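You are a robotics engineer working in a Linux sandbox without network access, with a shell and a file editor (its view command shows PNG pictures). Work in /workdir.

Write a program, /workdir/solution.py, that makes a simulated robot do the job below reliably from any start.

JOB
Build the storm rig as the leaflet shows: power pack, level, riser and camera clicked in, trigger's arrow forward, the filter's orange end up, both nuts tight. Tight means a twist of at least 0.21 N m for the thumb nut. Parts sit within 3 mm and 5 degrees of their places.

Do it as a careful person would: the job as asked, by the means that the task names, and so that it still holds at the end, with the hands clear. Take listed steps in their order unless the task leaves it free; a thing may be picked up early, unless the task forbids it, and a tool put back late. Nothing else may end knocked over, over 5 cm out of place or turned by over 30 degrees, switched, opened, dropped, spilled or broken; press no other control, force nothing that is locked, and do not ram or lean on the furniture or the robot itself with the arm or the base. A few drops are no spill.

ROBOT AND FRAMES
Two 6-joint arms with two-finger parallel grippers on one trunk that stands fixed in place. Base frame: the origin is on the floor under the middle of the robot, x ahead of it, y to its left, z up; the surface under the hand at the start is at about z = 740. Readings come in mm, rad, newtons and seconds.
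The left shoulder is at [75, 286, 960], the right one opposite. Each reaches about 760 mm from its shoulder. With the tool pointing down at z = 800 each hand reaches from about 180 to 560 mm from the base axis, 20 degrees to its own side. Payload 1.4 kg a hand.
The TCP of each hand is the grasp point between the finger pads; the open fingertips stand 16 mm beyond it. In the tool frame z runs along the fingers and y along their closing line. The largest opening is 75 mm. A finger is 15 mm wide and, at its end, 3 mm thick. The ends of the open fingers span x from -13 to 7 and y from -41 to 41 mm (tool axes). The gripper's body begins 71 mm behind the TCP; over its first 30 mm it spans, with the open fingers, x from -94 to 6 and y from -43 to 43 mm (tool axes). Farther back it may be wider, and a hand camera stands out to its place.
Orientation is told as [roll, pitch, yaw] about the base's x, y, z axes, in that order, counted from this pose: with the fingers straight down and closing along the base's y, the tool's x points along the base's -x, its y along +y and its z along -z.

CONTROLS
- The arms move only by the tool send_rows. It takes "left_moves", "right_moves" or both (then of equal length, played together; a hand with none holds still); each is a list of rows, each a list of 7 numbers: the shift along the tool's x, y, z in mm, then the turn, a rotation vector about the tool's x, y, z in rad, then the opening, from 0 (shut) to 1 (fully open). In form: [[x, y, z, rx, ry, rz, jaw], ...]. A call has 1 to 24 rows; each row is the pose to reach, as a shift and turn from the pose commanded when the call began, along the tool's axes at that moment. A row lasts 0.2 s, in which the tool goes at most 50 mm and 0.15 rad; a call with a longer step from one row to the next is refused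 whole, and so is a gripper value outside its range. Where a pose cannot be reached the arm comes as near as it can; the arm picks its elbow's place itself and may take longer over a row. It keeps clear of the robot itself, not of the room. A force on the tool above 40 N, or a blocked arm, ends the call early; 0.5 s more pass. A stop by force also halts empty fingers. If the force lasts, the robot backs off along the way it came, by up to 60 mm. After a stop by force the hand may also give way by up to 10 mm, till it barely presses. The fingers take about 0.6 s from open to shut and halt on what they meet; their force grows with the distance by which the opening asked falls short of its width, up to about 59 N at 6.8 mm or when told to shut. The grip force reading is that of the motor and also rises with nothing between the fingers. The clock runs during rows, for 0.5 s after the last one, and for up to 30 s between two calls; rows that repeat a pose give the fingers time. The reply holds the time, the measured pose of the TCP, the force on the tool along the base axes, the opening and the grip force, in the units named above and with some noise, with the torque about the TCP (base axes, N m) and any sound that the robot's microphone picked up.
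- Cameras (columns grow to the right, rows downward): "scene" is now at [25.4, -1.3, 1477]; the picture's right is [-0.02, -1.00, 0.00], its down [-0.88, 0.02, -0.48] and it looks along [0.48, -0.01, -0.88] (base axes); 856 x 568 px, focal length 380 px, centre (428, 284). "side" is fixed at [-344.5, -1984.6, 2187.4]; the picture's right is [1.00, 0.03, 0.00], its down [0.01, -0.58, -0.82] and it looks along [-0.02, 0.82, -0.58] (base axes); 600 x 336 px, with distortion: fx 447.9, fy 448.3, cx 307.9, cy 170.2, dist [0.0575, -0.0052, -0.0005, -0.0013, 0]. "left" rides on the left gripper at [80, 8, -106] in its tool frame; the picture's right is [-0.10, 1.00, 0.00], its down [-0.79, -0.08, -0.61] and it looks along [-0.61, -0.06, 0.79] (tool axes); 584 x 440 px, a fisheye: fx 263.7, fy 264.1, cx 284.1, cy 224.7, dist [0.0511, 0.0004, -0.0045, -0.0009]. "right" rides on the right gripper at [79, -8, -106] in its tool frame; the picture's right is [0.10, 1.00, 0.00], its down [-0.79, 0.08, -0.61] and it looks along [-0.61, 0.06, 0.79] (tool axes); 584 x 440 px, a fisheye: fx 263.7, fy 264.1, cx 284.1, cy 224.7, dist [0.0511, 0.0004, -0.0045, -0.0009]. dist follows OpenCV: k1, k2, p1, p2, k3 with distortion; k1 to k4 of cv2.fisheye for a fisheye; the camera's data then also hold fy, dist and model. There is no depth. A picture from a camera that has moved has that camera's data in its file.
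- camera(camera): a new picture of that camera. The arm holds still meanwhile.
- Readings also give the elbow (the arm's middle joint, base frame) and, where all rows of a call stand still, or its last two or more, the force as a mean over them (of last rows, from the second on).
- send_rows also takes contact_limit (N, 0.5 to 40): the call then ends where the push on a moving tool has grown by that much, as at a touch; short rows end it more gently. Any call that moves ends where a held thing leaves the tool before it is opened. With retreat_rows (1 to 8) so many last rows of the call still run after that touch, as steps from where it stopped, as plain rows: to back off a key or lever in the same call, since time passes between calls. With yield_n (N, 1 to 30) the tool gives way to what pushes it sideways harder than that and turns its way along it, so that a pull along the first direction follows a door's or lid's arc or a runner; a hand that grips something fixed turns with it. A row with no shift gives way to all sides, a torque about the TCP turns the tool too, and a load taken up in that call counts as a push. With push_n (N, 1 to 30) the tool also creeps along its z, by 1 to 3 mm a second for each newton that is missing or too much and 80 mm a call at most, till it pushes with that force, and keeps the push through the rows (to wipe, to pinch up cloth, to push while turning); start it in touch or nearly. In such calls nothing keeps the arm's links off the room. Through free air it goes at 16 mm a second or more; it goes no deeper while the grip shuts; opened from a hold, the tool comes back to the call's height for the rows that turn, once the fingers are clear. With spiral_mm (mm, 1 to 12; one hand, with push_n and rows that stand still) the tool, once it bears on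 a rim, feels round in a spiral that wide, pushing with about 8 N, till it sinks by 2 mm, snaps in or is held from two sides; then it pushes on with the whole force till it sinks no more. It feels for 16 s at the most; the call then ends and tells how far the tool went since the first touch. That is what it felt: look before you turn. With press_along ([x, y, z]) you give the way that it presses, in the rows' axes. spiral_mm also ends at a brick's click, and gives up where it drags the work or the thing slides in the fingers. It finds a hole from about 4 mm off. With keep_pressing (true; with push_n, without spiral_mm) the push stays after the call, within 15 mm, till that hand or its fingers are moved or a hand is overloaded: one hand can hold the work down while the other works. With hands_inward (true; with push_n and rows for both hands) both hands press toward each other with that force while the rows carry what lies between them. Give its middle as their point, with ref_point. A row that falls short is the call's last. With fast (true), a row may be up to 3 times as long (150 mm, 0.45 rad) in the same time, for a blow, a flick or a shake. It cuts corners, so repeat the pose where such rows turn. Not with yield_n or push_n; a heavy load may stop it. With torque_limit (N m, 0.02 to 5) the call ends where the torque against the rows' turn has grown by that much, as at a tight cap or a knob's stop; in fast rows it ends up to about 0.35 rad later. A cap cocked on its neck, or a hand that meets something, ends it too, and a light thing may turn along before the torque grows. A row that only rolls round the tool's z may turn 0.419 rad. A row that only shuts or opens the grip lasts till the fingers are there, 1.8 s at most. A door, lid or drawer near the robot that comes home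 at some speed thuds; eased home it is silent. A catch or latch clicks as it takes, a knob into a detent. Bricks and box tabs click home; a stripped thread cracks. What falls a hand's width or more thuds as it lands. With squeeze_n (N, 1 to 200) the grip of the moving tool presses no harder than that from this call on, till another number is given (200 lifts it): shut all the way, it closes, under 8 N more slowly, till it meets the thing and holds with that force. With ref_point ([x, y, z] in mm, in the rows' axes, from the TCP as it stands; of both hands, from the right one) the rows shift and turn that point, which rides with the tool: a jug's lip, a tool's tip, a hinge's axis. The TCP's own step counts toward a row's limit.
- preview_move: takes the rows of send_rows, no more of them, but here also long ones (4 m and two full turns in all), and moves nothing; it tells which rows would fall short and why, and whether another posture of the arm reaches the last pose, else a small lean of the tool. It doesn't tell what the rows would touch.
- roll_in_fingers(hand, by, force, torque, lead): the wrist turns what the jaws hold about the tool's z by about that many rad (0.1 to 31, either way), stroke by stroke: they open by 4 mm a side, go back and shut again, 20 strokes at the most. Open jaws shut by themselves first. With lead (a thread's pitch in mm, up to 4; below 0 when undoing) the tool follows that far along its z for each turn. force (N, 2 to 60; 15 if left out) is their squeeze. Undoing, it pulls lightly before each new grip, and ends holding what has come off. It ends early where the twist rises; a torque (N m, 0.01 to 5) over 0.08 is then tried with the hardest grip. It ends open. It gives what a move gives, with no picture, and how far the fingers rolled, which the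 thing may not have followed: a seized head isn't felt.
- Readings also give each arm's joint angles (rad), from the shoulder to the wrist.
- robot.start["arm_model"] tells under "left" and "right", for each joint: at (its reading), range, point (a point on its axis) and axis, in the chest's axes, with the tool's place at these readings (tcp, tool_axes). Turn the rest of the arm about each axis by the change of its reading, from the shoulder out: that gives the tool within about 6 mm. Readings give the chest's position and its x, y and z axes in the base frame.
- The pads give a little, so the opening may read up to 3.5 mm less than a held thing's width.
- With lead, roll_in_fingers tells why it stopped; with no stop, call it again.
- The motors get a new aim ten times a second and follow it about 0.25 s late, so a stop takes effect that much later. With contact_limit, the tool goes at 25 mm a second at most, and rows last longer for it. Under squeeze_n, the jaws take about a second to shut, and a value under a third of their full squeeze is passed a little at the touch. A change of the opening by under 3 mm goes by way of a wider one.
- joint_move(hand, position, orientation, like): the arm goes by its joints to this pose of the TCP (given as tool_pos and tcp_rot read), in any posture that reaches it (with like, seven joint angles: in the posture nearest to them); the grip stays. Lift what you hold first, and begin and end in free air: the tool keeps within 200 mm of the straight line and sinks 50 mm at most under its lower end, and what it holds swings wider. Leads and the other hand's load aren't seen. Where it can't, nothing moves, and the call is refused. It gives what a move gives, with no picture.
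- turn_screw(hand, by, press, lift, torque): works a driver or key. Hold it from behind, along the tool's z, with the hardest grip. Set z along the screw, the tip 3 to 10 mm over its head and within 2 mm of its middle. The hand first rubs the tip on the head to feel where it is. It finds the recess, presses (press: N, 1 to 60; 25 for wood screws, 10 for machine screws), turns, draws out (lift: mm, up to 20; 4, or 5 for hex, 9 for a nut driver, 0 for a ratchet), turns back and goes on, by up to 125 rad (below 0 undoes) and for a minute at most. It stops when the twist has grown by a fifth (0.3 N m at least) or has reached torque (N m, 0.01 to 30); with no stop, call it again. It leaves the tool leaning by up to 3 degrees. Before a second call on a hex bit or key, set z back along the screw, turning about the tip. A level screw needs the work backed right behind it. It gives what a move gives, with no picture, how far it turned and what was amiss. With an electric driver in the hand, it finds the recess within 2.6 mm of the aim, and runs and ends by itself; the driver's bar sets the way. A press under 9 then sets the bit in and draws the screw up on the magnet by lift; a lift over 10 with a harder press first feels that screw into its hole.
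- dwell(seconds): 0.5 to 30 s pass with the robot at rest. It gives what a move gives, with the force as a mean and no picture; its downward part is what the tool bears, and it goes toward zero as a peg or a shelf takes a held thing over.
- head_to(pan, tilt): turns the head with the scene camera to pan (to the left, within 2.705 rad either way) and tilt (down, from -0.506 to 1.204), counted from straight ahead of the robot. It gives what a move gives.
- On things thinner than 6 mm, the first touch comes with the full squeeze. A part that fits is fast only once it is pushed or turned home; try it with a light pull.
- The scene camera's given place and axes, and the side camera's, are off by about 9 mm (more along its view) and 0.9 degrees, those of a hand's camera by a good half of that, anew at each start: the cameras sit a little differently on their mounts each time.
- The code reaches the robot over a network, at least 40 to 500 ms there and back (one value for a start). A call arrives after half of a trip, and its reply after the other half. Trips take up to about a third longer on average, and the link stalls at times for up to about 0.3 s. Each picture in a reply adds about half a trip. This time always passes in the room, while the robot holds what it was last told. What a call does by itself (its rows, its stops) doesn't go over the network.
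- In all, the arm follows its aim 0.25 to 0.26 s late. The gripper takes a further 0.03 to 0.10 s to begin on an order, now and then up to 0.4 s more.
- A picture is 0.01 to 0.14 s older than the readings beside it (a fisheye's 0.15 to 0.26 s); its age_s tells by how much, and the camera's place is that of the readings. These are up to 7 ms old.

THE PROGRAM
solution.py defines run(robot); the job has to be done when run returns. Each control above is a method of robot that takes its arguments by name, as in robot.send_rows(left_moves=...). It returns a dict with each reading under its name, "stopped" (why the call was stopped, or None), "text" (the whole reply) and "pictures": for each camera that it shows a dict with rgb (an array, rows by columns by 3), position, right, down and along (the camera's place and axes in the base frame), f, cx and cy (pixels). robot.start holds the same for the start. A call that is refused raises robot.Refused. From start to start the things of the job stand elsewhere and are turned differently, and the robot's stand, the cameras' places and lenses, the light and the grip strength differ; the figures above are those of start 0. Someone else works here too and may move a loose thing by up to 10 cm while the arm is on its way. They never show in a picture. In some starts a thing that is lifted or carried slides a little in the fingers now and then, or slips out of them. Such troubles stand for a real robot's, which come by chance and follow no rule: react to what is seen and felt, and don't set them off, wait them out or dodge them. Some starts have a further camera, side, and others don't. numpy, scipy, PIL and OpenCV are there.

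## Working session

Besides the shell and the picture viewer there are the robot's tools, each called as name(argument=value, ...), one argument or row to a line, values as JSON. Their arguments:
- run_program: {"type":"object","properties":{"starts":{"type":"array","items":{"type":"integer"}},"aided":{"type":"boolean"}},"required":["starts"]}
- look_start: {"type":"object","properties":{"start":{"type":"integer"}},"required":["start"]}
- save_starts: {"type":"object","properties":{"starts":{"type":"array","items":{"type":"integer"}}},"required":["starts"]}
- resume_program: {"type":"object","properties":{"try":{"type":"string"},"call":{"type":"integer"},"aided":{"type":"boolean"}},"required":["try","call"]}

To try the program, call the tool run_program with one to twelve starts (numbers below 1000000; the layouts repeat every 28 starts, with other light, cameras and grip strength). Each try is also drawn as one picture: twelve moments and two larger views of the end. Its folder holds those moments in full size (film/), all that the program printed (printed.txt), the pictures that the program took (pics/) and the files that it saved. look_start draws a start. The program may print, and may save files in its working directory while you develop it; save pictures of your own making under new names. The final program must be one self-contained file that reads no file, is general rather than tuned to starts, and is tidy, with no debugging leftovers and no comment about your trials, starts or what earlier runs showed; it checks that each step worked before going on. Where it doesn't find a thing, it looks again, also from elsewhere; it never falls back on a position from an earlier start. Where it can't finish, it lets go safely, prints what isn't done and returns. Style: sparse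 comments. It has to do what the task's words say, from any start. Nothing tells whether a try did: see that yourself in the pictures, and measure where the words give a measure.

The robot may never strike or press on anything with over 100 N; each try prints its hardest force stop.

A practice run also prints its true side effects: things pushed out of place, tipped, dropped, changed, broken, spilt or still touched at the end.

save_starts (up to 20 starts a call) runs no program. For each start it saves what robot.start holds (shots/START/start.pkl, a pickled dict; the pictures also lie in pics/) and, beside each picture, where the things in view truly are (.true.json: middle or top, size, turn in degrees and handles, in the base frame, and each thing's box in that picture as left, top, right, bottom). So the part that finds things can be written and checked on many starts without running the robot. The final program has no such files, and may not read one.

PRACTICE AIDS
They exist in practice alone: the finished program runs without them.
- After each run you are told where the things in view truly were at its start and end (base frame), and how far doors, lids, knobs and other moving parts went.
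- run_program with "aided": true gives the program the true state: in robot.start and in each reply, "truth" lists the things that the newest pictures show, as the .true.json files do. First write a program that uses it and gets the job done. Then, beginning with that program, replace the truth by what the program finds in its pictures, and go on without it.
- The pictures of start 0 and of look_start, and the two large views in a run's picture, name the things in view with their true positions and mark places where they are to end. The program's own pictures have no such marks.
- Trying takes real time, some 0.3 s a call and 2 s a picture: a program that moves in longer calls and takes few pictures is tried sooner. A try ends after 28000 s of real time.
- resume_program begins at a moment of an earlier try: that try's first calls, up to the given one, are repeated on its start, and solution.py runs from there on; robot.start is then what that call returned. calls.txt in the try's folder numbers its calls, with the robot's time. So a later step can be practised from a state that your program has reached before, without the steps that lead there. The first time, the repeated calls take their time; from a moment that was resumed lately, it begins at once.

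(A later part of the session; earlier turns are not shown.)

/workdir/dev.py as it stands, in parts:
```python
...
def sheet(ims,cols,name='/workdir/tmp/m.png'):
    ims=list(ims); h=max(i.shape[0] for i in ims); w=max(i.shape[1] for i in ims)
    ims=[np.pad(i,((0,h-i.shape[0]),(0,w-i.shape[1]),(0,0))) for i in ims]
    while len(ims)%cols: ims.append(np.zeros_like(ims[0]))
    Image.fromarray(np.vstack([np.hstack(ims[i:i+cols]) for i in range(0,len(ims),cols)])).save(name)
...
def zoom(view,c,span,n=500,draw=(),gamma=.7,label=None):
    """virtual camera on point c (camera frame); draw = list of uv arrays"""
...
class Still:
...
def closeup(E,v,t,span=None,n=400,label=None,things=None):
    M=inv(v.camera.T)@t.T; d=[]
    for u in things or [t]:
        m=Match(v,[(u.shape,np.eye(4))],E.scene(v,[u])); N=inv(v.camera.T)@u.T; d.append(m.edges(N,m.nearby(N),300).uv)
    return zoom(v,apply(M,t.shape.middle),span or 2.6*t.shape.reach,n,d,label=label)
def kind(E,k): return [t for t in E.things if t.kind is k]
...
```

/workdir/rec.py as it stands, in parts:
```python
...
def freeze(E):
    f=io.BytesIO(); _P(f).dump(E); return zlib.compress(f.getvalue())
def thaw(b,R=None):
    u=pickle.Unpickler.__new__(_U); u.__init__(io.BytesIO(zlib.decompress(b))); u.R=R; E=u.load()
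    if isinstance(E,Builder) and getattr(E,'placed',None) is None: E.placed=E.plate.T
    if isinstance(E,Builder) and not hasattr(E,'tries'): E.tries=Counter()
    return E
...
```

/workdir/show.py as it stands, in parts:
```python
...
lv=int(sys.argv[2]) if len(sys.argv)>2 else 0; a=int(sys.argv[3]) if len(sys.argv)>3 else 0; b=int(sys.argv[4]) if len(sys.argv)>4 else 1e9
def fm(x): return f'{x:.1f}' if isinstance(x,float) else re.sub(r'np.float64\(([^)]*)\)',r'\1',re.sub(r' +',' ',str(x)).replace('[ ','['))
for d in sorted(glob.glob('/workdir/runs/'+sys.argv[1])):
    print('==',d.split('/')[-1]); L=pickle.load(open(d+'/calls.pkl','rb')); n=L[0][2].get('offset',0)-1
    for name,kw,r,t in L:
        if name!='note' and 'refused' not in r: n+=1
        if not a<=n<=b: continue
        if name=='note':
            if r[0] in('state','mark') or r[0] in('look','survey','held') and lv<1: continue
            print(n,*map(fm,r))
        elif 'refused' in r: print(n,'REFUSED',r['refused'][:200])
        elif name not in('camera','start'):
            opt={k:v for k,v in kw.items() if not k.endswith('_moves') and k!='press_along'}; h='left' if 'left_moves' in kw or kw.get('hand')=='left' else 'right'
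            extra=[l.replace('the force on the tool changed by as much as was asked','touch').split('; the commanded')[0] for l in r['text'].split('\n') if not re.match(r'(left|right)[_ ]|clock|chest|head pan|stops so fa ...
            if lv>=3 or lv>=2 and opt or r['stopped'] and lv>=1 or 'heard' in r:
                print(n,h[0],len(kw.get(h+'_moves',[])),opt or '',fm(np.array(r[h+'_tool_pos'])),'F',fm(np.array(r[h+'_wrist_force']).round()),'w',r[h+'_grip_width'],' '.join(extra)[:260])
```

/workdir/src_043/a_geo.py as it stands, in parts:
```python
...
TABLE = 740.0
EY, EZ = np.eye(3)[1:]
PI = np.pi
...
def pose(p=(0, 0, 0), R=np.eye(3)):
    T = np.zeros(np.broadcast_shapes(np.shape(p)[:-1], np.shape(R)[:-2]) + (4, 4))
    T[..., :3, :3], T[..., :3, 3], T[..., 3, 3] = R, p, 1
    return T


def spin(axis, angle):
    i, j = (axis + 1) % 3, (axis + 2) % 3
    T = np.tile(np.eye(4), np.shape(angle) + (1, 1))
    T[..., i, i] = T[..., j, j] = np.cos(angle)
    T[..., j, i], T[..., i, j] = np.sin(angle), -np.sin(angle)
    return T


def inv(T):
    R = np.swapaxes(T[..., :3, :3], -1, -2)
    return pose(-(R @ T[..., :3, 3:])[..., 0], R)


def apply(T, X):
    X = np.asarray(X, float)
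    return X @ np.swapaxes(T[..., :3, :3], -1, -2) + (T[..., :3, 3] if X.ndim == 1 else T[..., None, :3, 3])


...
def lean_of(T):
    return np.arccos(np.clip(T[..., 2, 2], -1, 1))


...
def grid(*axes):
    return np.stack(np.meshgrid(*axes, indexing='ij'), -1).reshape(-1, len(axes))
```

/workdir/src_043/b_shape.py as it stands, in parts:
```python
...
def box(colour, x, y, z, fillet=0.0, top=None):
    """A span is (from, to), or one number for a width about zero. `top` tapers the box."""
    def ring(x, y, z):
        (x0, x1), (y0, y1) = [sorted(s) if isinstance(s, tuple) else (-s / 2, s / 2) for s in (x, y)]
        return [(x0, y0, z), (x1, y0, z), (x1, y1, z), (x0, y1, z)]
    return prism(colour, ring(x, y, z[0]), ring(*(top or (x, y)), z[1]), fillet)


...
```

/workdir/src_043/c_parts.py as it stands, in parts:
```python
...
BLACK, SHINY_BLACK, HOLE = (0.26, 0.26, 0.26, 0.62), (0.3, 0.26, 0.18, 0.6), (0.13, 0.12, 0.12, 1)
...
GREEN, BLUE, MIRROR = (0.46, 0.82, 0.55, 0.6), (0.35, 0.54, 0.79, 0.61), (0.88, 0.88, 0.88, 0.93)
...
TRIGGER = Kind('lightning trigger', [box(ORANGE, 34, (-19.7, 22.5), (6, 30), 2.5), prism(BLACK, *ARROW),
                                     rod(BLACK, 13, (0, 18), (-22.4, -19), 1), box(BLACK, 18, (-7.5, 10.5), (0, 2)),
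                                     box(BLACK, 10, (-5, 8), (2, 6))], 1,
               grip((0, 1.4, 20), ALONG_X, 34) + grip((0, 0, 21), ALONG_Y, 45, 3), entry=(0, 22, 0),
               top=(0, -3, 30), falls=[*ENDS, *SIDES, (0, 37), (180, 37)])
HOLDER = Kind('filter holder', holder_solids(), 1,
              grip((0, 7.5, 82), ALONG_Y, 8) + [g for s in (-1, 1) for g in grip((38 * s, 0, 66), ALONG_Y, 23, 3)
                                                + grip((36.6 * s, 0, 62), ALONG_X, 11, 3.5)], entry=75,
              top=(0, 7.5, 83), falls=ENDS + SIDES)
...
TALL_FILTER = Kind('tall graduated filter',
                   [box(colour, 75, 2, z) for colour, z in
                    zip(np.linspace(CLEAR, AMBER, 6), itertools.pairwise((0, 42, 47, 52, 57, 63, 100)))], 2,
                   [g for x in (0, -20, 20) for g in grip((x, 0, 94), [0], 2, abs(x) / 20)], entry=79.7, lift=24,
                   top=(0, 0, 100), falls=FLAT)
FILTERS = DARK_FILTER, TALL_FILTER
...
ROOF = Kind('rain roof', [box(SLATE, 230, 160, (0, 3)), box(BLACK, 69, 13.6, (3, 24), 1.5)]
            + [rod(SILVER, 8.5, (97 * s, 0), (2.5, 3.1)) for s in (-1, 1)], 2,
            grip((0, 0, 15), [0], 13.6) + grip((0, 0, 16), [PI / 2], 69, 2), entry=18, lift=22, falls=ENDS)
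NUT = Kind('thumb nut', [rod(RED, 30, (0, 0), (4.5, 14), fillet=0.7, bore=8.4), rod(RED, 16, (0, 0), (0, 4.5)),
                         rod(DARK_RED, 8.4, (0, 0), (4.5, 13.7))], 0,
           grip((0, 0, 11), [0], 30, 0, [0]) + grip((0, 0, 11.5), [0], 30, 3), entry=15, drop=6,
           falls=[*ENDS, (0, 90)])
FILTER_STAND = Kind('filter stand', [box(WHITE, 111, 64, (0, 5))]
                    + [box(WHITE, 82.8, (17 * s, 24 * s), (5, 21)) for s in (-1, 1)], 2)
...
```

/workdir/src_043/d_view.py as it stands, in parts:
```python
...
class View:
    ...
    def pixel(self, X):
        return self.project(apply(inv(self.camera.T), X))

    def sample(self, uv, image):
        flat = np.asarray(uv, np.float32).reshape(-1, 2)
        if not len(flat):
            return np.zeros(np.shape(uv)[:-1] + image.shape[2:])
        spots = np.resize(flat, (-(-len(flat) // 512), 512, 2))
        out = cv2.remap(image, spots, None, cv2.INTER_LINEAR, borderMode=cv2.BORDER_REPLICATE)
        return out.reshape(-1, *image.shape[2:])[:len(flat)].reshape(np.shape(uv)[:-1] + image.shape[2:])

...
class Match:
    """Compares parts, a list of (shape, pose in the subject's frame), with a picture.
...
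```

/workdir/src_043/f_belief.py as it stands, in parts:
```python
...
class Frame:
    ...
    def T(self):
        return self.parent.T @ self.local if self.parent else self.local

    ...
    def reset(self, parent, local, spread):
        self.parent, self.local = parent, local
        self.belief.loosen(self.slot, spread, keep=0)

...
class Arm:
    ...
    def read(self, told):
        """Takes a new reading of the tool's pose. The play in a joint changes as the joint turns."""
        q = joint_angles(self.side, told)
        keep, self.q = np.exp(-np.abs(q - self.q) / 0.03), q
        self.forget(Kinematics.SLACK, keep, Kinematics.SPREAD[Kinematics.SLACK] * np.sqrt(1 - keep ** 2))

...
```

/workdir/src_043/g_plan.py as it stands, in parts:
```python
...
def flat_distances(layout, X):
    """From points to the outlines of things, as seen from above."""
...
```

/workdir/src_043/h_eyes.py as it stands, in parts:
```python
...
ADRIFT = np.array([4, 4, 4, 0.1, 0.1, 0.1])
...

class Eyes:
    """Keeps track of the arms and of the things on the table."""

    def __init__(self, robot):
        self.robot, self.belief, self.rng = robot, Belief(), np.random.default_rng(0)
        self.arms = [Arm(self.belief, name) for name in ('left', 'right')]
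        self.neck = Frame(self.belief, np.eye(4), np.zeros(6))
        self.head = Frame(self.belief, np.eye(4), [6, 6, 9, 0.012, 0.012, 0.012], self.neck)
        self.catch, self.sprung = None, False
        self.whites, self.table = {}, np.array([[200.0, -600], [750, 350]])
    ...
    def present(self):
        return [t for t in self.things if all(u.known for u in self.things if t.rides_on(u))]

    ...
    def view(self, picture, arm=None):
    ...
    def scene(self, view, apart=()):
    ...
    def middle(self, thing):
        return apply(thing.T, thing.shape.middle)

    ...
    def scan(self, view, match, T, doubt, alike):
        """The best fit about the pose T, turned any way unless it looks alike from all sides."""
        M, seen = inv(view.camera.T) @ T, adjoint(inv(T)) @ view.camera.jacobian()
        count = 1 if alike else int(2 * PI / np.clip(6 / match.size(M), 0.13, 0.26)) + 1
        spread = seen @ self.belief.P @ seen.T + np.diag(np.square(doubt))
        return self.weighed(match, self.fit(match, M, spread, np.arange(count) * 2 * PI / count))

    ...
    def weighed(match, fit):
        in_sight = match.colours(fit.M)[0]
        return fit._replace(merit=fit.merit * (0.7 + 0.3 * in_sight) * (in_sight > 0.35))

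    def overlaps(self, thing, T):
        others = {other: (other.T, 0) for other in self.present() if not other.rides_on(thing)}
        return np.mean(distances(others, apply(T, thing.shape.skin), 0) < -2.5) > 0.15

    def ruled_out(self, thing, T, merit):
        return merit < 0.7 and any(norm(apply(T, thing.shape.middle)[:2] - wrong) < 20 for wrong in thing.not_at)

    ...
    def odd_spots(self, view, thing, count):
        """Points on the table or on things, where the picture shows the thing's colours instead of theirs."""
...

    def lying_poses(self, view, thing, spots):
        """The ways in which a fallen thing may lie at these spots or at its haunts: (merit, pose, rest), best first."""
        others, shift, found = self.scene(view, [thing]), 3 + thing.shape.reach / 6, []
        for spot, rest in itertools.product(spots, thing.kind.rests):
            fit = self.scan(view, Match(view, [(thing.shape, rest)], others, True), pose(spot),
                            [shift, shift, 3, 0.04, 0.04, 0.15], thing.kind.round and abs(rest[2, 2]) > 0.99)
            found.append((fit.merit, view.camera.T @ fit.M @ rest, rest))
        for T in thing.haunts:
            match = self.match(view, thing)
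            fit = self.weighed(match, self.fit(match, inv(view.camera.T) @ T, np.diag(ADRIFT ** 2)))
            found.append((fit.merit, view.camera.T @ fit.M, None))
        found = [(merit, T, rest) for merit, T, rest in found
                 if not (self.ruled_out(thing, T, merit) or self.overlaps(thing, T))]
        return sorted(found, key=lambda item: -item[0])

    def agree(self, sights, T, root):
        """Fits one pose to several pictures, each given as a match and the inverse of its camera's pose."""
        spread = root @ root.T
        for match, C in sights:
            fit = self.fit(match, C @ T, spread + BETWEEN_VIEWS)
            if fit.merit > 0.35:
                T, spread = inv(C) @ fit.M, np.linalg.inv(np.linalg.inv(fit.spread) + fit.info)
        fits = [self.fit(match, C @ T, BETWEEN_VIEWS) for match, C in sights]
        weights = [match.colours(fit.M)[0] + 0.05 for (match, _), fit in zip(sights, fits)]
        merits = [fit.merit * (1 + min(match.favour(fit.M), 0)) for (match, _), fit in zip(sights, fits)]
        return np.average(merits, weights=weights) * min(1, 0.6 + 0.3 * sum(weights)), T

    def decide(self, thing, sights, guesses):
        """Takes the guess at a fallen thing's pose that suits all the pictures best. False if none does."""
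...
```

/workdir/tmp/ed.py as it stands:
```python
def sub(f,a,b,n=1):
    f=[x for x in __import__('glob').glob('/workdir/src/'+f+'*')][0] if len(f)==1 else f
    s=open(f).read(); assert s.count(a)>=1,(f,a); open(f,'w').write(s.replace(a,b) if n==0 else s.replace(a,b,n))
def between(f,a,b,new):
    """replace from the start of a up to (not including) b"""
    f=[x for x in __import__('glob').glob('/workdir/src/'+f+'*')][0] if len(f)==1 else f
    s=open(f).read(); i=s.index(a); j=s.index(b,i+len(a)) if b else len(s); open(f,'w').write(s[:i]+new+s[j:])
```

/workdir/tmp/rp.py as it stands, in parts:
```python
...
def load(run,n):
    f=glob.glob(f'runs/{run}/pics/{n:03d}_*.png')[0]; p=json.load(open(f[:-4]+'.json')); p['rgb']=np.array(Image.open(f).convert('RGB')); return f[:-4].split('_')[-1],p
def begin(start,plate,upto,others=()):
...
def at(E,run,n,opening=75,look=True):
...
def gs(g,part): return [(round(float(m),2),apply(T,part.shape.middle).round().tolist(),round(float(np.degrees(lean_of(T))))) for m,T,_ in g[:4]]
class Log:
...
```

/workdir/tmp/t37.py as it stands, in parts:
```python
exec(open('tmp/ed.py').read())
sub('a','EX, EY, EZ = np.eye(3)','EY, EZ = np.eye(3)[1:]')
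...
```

View /workdir/tmp/m.png

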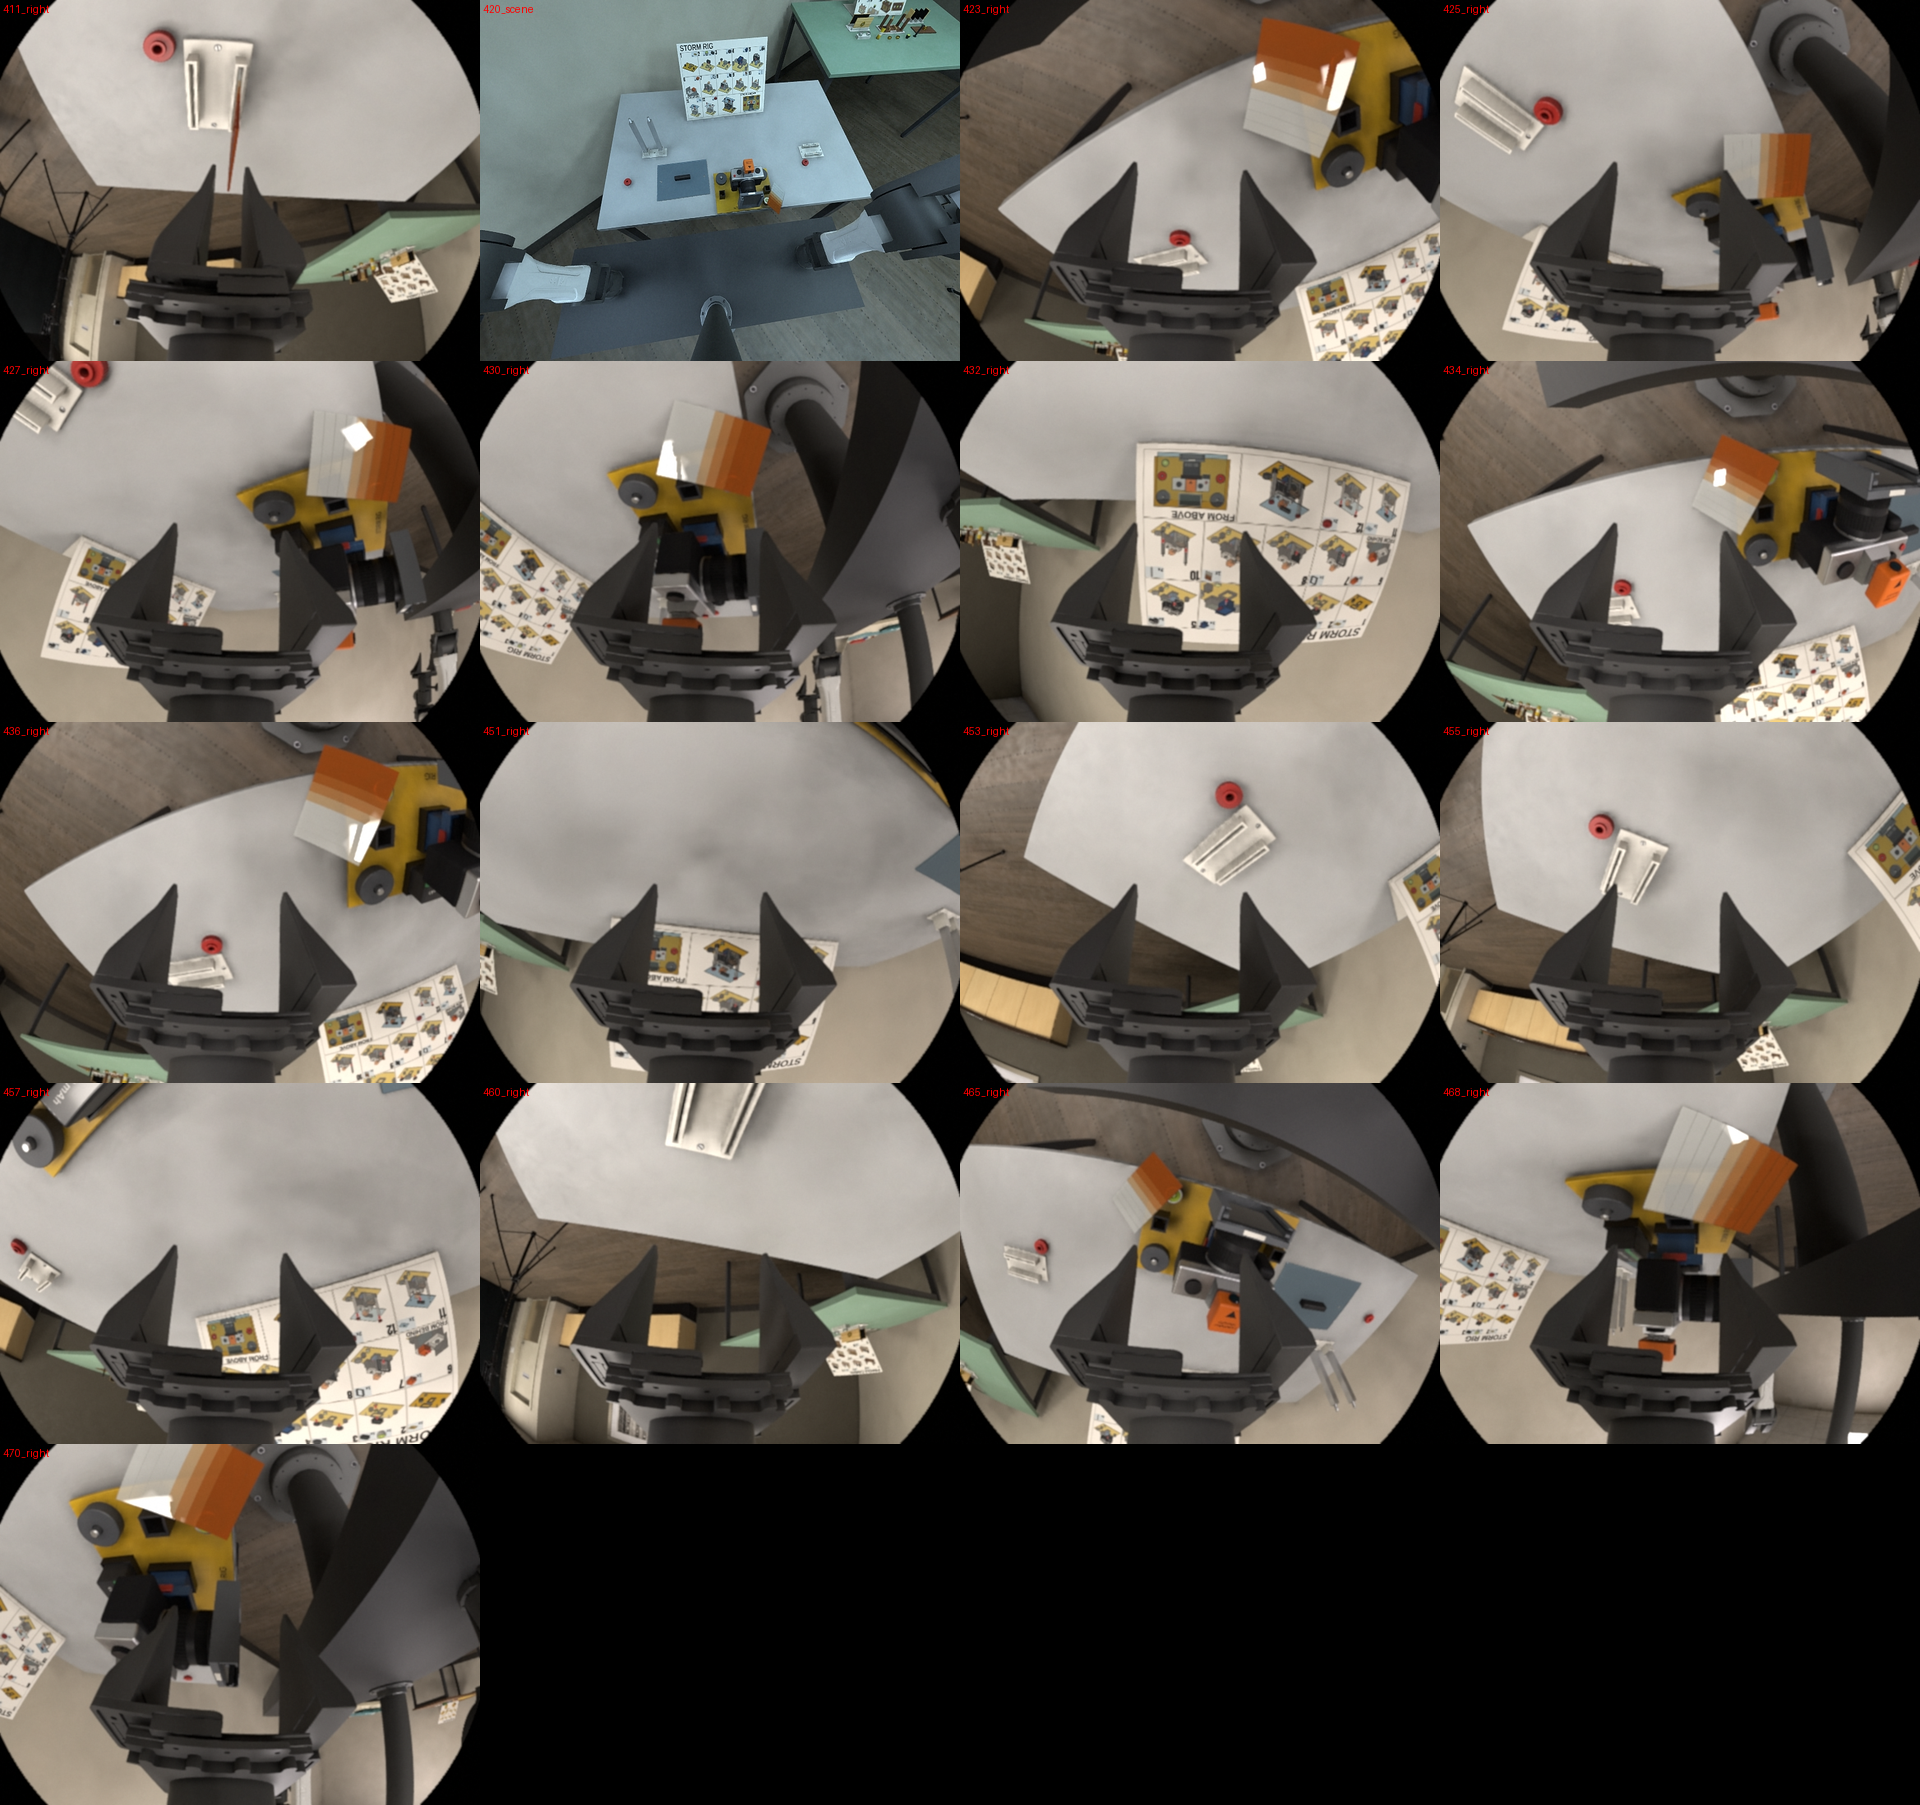

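```bash
cd /workdir && cat > tmp/q.py <<'EOF'
exec(open('tmp/rp.py').read())
R='043_start205'
E=begin(205,(352,-25,-87),6,[(FILTER_STAND,434.5,-430,-90),(HOLDER,395,-249,-62)]); E.robot=Log()
E.table=np.array([[150.,-560],[800,500]])
for t in E.things:
    if t.kind in FILTERS: t.known=True
t0=time.time()
for n in (311,314,317,319,350,353,355): v=at(E,R,n)
print(time.time()-t0); del E.picture; E.robot=Still(None); open('tmp/s205.bin','wb').write(freeze(E))
p=kind(E,TRIGGER)[0]; ims=[]
for n in (350,353,355,358,360):
    v=at(E,R,n,75 if n<356 else 52,look=False); 
    best=max((E.scan(v,Match(v,[(p.shape,p.kind.rests[1])],E.scene(v,[p]),True),pose((252,-328,740)),[4,4,1,.01,.01,.15],False) for _ in [0]),key=lambda f:f.merit)
    p.reset(None,v.camera.T@best.M@p.kind.rests[1],ADRIFT); p.fallen=True
    ims.append(closeup(E,v,p,n=360,label=f'{n} {best.merit:.2f}'))
    uv=v.pixel(apply(p.T,[[0,1.5,0],[4,5,0],[-4,-3,0]])); print(n,v.sample(uv,v.rgb).mean(0))
for n,X in ((317,(334,-306,757)),(321,(334,-306,757)),(324,(334,-306,757))):
    v=at(E,R,n,look=False); ims.append(zoom(v,apply(inv(v.camera.T),np.array(X,float)),80,360,label=n))
for n in (330,399):
    im=load(R,n)[1]['rgb']; ims.append(cv2.resize(im[130:270,200:340],(360,360),interpolation=cv2.INTER_CUBIC))
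sheet(ims,5)
EOF
time python tmp/q.py
```

```text
2.7843918800354004
350 [0.94 0.92 0.92]
353 [1.36 1.36 1.37]
355 [0.87 0.86 0.86]
358 [0.91 0.9  0.91]
360 [0.77 0.76 0.77]
real	0m6.716s
user	0m6.578s
sys	0m0.096s
```

View /workdir/tmp/m.png

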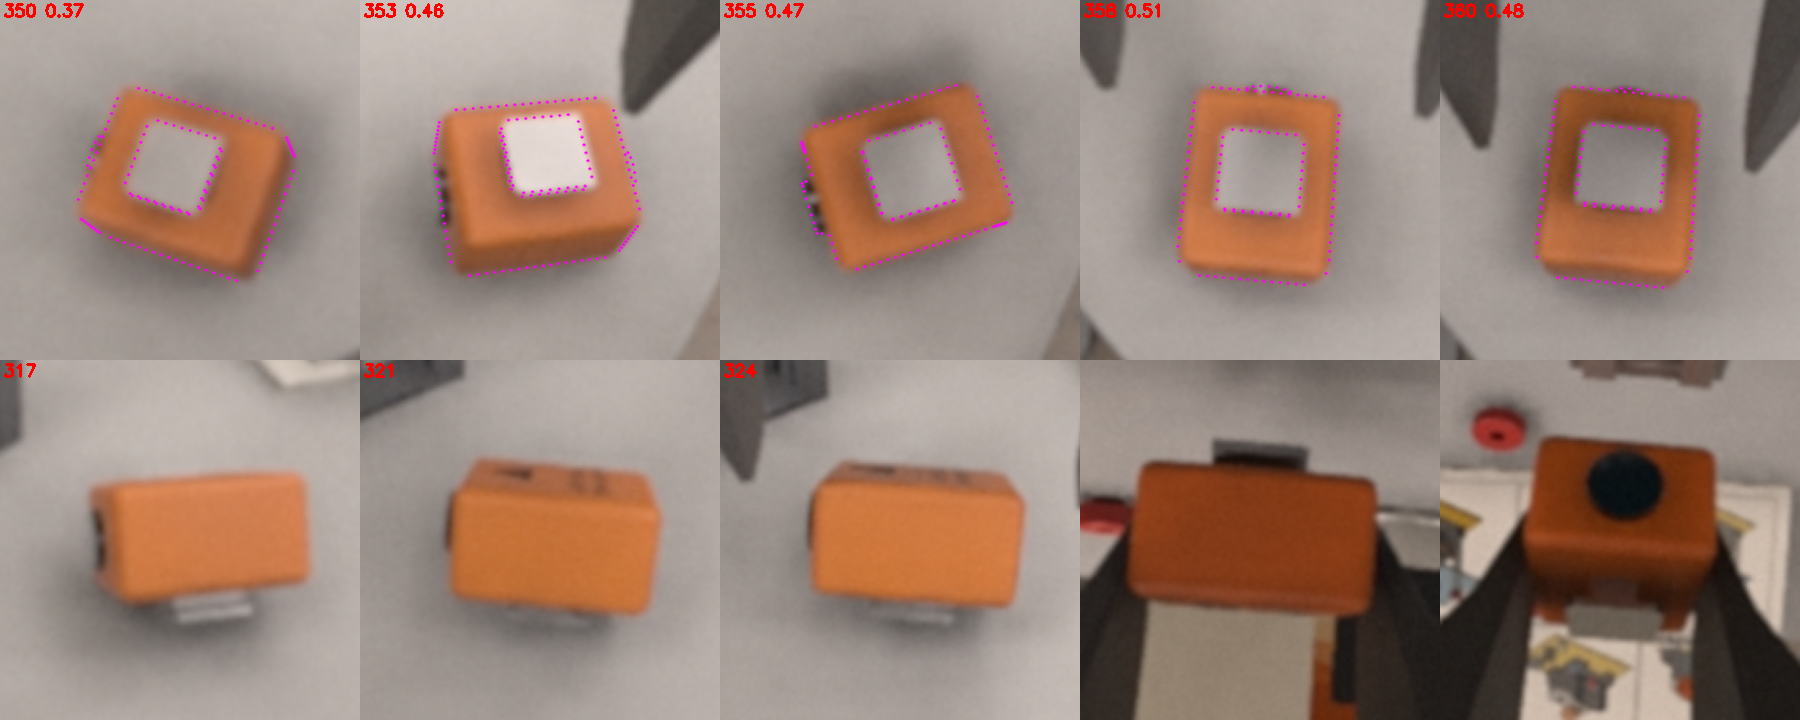

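```bash
cd /workdir && cat > tmp/e1.py <<'EOF'
exec(open('tmp/ed.py').read())
sub('c',"box(BLACK, 10, (-5, 8), (2, 6))], 1,","box(BLACK, 10, (-5, 8), (2, 6)), box(MIRROR, 17.2, (-7.1, 10.1), (-0.05, 1))], 1,")
between('h','    def lying_poses(','    def agree(','''    def lying_poses(self, view, thing, spots):
        """The ways in which a fallen thing may lie at these spots or at its haunts: (merit, pose, rest), best first."""
        def scanned(spot, rest, tilt):
            fit = self.scan(view, Match(view, [(thing.shape, rest)], others, True), pose(spot),
                            [shift, shift, 3, tilt, tilt, 0.15], thing.kind.round and abs(rest[2, 2]) > 0.99)
            return fit.merit, view.camera.T @ fit.M @ rest
        others, shift = self.scene(view, [thing]), 3 + thing.shape.reach / 6
        found = [(*scanned(spot, rest, 0.04), rest) for spot, rest in itertools.product(spots, thing.kind.rests)]
        if found and view.camera is not self.head:
            merit, T, rest = max(found, key=lambda item: item[0])
            spot = np.r_[apply(T, thing.shape.middle)[:2], TABLE]
            props = {t: (t.T, 0) for t in self.present() if t is not thing}
            if 0.15 < merit < 0.7 and flat_distances(props, spot) < thing.shape.reach:
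                found += [(*scanned(spot, pose, 0.12), None) for pose in leaning(thing.shape, rest)]
        for T in thing.haunts:
            match = self.match(view, thing)
            fit = self.weighed(match, self.fit(match, inv(view.camera.T) @ T, np.diag(ADRIFT ** 2)))
            found.append((fit.merit, view.camera.T @ fit.M, None))
        found = [(merit, T, rest) for merit, T, rest in found
                 if not (self.ruled_out(thing, T, merit) or self.overlaps(thing, T))]
        return sorted(found, key=lambda item: -item[0])

''')
sub('h',"found += [(*scanned(spot, pose, 0.12), None) for pose in leaning(thing.shape, rest)]","found += [(*scanned(spot, lean, 0.12), None) for lean in leaning(thing.shape, rest)]")
sub('h','''class Eyes:
''','''def leaning(shape, rest):
    """Poses over the origin in which a thing is propped up from this rest by another thing."""
    bearing, tilt = grid(np.arange(8) * PI / 4, [0.3, 0.65]).T
    poses = spin(1, tilt) @ spin(2, bearing) @ rest
    return [pose(-np.r_[apply(T, shape.middle)[:2], apply(T, shape.skin)[:, 2].min()]) @ T for T in poses]


class Eyes:
''')
EOF
python tmp/e1.py; sed -n '/^def between/,$p' tmp/ed.py | head; grep -n "def agree" src/h_eyes.py
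cat > tmp/q5.py <<'EOF'
exec(open('tmp/rp.py').read())
R='043_start205'
E=thaw(open('tmp/s205.bin','rb').read(),Log())
p=kind(E,TRIGGER)[0]; p.fallen=True
def test(ns,start):
    sights=[];G=[]; p.known=False
    p.reset(None,pose(start),np.zeros(6))
    for n in ns:
        t0=time.time(); v=at(E,R,n); sp=E.odd_spots(v,p,1) if not G else [E.middle(p)-p.shape.reach/3*EZ]
        g=E.lying_poses(v,p,sp); print(n,gs(g,p),round(time.time()-t0)); G+=g[:3]
        if len(G)==3: p.reset(None,g[0][1],3*ADRIFT)
        sights.append((E.match(v,p),inv(v.camera.T)))
    E.decide(p,sights,G); print(E.middle(p),np.degrees(lean_of(p.T))); return v
v=test((350,353,355),(250,-350,750))
EOF
cat > tmp/q6.py <<'EOF'
exec(open('tmp/rp.py').read())
R='043_start206'
E=begin(206,(337,-161,-90),9,[(FILTER_STAND,484.5,-530,-90),(NUT,431,-481,0),(ROOF,416,103,-88)]); E.robot=Log()
E.table=np.array([[222.,-660],[900,500]])
for n in (420,423,425,427,430,434,436,465,423): v=at(E,R,n)
del E.picture; E.robot=Still(None); open('tmp/s206.bin','wb').write(freeze(E)); E.robot=Log()
p=kind(E,TALL_FILTER)[0]; p.fallen=True; ims=[]
def test(ns,start):
    sights=[];G=[]; p.known=False
    p.reset(None,pose(start),np.zeros(6))
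    for n in ns:
        t0=time.time(); v=at(E,R,n); sp=E.odd_spots(v,p,4) if not G else [E.middle(p)-p.shape.reach/3*EZ]
        g=E.lying_poses(v,p,sp); print(n,np.round(sp).tolist(),gs(g,p),round(time.time()-t0)); 
        if not G: p.reset(None,g[0][1],3*ADRIFT)
        G+=g[:3]
        sights.append((E.match(v,p),inv(v.camera.T)))
    E.decide(p,sights,G); print(p.known,E.middle(p),np.degrees(lean_of(p.T)),p.T[2,:3]); ims.append(closeup(E,v,p)); return v
test((423,425,427),(280,-280,750))
del E.picture; E.robot=Still(None); open('tmp/s206b.bin','wb').write(freeze(E)); E.robot=Log()
test((430,434,436),(280,-280,750))
test((465,468,470),(280,-280,750))
sheet(ims,3)
EOF
(python tmp/q5.py 2>&1 | sed 's/np.float64//g' > tmp/o5.txt &) ; time python tmp/q6.py 2>&1 | sed 's/np.float64//g'; cat tmp/o5.txt
```

```text
def between(f,a,b,new):
    """replace from the start of a up to (not including) b"""
    f=[x for x in __import__('glob').glob('/workdir/src/'+f+'*')][0] if len(f)==1 else f
    s=open(f).read(); i=s.index(a); j=s.index(b,i+len(a)) if b else len(s); open(f,'w').write(s[:i]+new+s[j:])
416:    def agree(self, sights, T, root):
423 [[270.0, -278.0, 749.0], [227.0, -222.0, 740.0], [211.0, -287.0, 740.0], [249.0, -336.0, 740.0]] [(0.53, [326.0, -271.0, 773.0], 129), (0.27, [326.0, -263.0, 773.0], 69), (0.26, [287.0, -291.0, 747.0], 123), (0.22, [317.0, -292.0, 747.0], 65)] 15
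425 [[326.0, -271.0, 752.0]] [(0.38, [307.0, -290.0, 765.0], 63), (0.34, [283.0, -291.0, 763.0], 90), (0.34, [284.0, -287.0, 759.0], 89), (0.33, [301.0, -279.0, 755.0], 69)] 9
427 [[326.0, -271.0, 752.0]] [(0.11, [327.0, -267.0, 753.0], 91)] 20
decide tall graduated filter [((-0.1), 129), ((0.07), 69), ((-0.23), 123), ((-0.11), 56), ((0.23), 90), ((0.23), 90), ((0.05), 91), ((0.09), 90)]
False [ 325.71 -270.74  773.07] 128.7596925474534 [ 0.47 -0.62 -0.63]
430 [[275.0, -275.0, 749.0], [242.0, -334.0, 740.0], [261.0, -172.0, 749.0], [350.0, -260.0, 749.0]] [(0.35, [365.0, -280.0, 770.0], 101), (0.24, [369.0, -262.0, 753.0], 107), (0.23, [373.0, -256.0, 750.0], 92), (0.23, [289.0, -183.0, 750.0], 91)] 13
434 [[365.0, -280.0, 749.0]] [(0.0, [414.0, -276.0, 747.0], 87)] 1
436 [[365.0, -280.0, 749.0]] [(0.33, [434.0, -334.0, 768.0], 78), (0.33, [392.0, -304.0, 758.0], 110), (0.27, [380.0, -308.0, 784.0], 125), (0.22, [378.0, -341.0, 773.0], 64)] 10
decide tall graduated filter [((0.09), 101), ((-0.81), 120), ((0.1), 92), ((0.13), 90), ((-0.02), 87), ((0.05), 90), ((-0.01), 78), ((-0.29), 135), ((-0.02), 134)]
False [ 365.   -279.65  769.71] 100.6462573696723 [ 0.12 -0.98 -0.18]
465 [[279.0, -281.0, 749.0]] [(0.15, [290.0, -293.0, 751.0], 89)] 1
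468 [[290.0, -293.0, 730.0]] [(0.25, [302.0, -278.0, 750.0], 60), (0.24, [298.0, -269.0, 726.0], 88), (0.24, [302.0, -275.0, 746.0], 62), (0.2, [281.0, -289.0, 751.0], 84)] 12
470 [[290.0, -293.0, 730.0]] [(0.1, [289.0, -292.0, 734.0], 90)] 1
decide tall graduated filter [((0.06), 89), ((0.1), 90), ((-0.2), 60), ((-0.25), 88), ((0.01), 90), ((-0.23), 62), ((-0.01), 90), ((0.12), 90)]
False [ 290.29 -292.8   751.4 ] 89.19932238563483 [ 0.01 -1.    0.01]
350 [(0.21, [165.0, -300.0, 873.0], 95), (0.0, [161.0, -276.0, 872.0], 6), (0.0, [161.0, -274.0, 872.0], 174), (0.0, [167.0, -286.0, 874.0], 90)] 7
353 [(0.17, [179.0, -299.0, 871.0], 177), (0.15, [185.0, -309.0, 878.0], 0), (0.0, [160.0, -300.0, 879.0], 90), (0.0, [160.0, -300.0, 879.0], 90)] 9
355 [(0.0, [165.0, -300.0, 877.0], 0), (0.0, [162.0, -296.0, 878.0], 180), (0.0, [161.0, -297.0, 880.0], 90), (0.0, [161.0, -297.0, 880.0], 90)] 1
decide lightning trigger [((0.01), 95), ((0.01), 90), ((0.02), 6), ((0.01), 0), ((0.01), 174), ((0.01), 180), ((-0.02), 177), ((0.02), 180), ((-0.03), 0), ((0.03), 0), ((-0.0), 90), ((0.01), 90), ((0.02), 0), ((0.0), 0), ((-0.03), 180), ((0.02), 180), ((-0.03), 90), ((0.0), 90)]
[ 164.79 -300.13  873.12] 95.31757832427482
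real	1m58.681s
user	1m58.401s
sys	0m0.152s
```

```bash
cd /workdir; ls; diff -r src src_043 | head -120; cat tmp/q5.py; echo ------; cat tmp/q6.py; echo -----; cat tmp/rp.py
```

```text
dev.py
kin.py
mk.py
mkres.py
mv0.py
pics
rec.py
runs
shots
show.py
solution.py
src
src_026
src_029
src_034
src_035
src_036
src_037
src_039
src_041
src_043
start0
tmp
vis.py
diff -r src/c_parts.py src_043/c_parts.py
124c124
<                                      box(BLACK, 10, (-5, 8), (2, 6)), box(MIRROR, 17.2, (-7.1, 10.1), (-0.05, 1))], 1,
---
>                                      box(BLACK, 10, (-5, 8), (2, 6))], 1,
diff -r src/h_eyes.py src_043/h_eyes.py
22,28d21
< def leaning(shape, rest):
<     """Poses over the origin in which a thing is propped up from this rest by another thing."""
<     bearing, tilt = grid(np.arange(8) * PI / 4, [0.3, 0.65]).T
<     poses = spin(1, tilt) @ spin(2, bearing) @ rest
<     return [pose(-np.r_[apply(T, shape.middle)[:2], apply(T, shape.skin)[:, 2].min()]) @ T for T in poses]
< 
< 
396c389,390
<         def scanned(spot, rest, tilt):
---
>         others, shift, found = self.scene(view, [thing]), 3 + thing.shape.reach / 6, []
>         for spot, rest in itertools.product(spots, thing.kind.rests):
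398,407c392,393
<                             [shift, shift, 3, tilt, tilt, 0.15], thing.kind.round and abs(rest[2, 2]) > 0.99)
<             return fit.merit, view.camera.T @ fit.M @ rest
<         others, shift = self.scene(view, [thing]), 3 + thing.shape.reach / 6
<         found = [(*scanned(spot, rest, 0.04), rest) for spot, rest in itertools.product(spots, thing.kind.rests)]
<         if found and view.camera is not self.head:
<             merit, T, rest = max(found, key=lambda item: item[0])
<             spot = np.r_[apply(T, thing.shape.middle)[:2], TABLE]
<             props = {t: (t.T, 0) for t in self.present() if t is not thing}
<             if 0.15 < merit < 0.7 and flat_distances(props, spot) < thing.shape.reach:
<                 found += [(*scanned(spot, lean, 0.12), None) for lean in leaning(thing.shape, rest)]
---
>                             [shift, shift, 3, 0.04, 0.04, 0.15], thing.kind.round and abs(rest[2, 2]) > 0.99)
>             found.append((fit.merit, view.camera.T @ fit.M @ rest, rest))
exec(open('tmp/rp.py').read())
R='043_start205'
E=thaw(open('tmp/s205.bin','rb').read(),Log())
p=kind(E,TRIGGER)[0]; p.fallen=True
def test(ns,start):
    sights=[];G=[]; p.known=False
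    p.reset(None,pose(start),np.zeros(6))
    for n in ns:
        t0=time.time(); v=at(E,R,n); sp=E.odd_spots(v,p,1) if not G else [E.middle(p)-p.shape.reach/3*EZ]
        g=E.lying_poses(v,p,sp); print(n,gs(g,p),round(time.time()-t0)); G+=g[:3]
        if len(G)==3: p.reset(None,g[0][1],3*ADRIFT)
        sights.append((E.match(v,p),inv(v.camera.T)))
    E.decide(p,sights,G); print(E.middle(p),np.degrees(lean_of(p.T))); return v
v=test((350,353,355),(250,-350,750))
------
exec(open('tmp/rp.py').read())
R='043_start206'
E=begin(206,(337,-161,-90),9,[(FILTER_STAND,484.5,-530,-90),(NUT,431,-481,0),(ROOF,416,103,-88)]); E.robot=Log()
E.table=np.array([[222.,-660],[900,500]])
for n in (420,423,425,427,430,434,436,465,423): v=at(E,R,n)
del E.picture; E.robot=Still(None); open('tmp/s206.bin','wb').write(freeze(E)); E.robot=Log()
p=kind(E,TALL_FILTER)[0]; p.fallen=True; ims=[]
def test(ns,start):
    sights=[];G=[]; p.known=False
    p.reset(None,pose(start),np.zeros(6))
    for n in ns:
        t0=time.time(); v=at(E,R,n); sp=E.odd_spots(v,p,4) if not G else [E.middle(p)-p.shape.reach/3*EZ]
        g=E.lying_poses(v,p,sp); print(n,np.round(sp).tolist(),gs(g,p),round(time.time()-t0)); 
        if not G: p.reset(None,g[0][1],3*ADRIFT)
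        G+=g[:3]
        sights.append((E.match(v,p),inv(v.camera.T)))
    E.decide(p,sights,G); print(p.known,E.middle(p),np.degrees(lean_of(p.T)),p.T[2,:3]); ims.append(closeup(E,v,p)); return v
test((423,425,427),(280,-280,750))
del E.picture; E.robot=Still(None); open('tmp/s206b.bin','wb').write(freeze(E)); E.robot=Log()
test((430,434,436),(280,-280,750))
test((465,468,470),(280,-280,750))
sheet(ims,3)
-----
exec(open('dev.py').read())
def load(run,n):
    f=glob.glob(f'runs/{run}/pics/{n:03d}_*.png')[0]; p=json.load(open(f[:-4]+'.json')); p['rgb']=np.array(Image.open(f).convert('RGB')); return f[:-4].split('_')[-1],p
def begin(start,plate,upto,others=()):
    E=Builder(Still(pickle.load(open(f'shots/{start}/start.pkl','rb'))))
    for a in E.arms: a.read(a.told(PARKED))
    E.survey.__func__ if 0 else None
    for t in E.things: t.known=False
    E.plate.reset(None,standing(*plate[:2],np.radians(plate[2])),on_table(1,.01)); E.plate.known=E.plate.examined=True
    for s in range(upto):
        k,u,at=STEPS[s]; t=next(t for t in E.things if t.kind is k and not t.known)
        t.reset(E.plate if u is None else E.fitted[u],pose(at),SEAT_SPREAD); t.known=True; E.fitted[s]=t
    for k,x,y,yaw in others:
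        t=next(t for t in E.things if t.kind is k and not t.known)
        t.reset(None,standing(x,y,np.radians(yaw))@pose(-k.shape.middle*(1,1,0)),on_table(1.5,.02)); t.known=t.examined=True; t.front=2
    E.placed=E.plate.T
    return E
def at(E,run,n,opening=75,look=True):
    c,p=load(run,n); arm={a.name:a for a in E.arms}.get(c)
    E.picture=lambda a=None:E.view(p,arm)
    if arm is None:
        for a in E.arms: a.read(a.told(PARKED))
        v=E.picture()
        for t in E.loose(): E.track(v,t)
        return v
    arm.read(told_pose(p)@inv(arm.mount)); arm.opening=opening
    E.other(arm).read(E.other(arm).told(PARKED))
    return E.look(arm)[0] if look else E.picture()
def gs(g,part): return [(round(float(m),2),apply(T,part.shape.middle).round().tolist(),round(float(np.degrees(lean_of(T))))) for m,T,_ in g[:4]]
class Log:
    start=None
    def note(s,*a):
        if a[0] in('decide',): print(*a)
```

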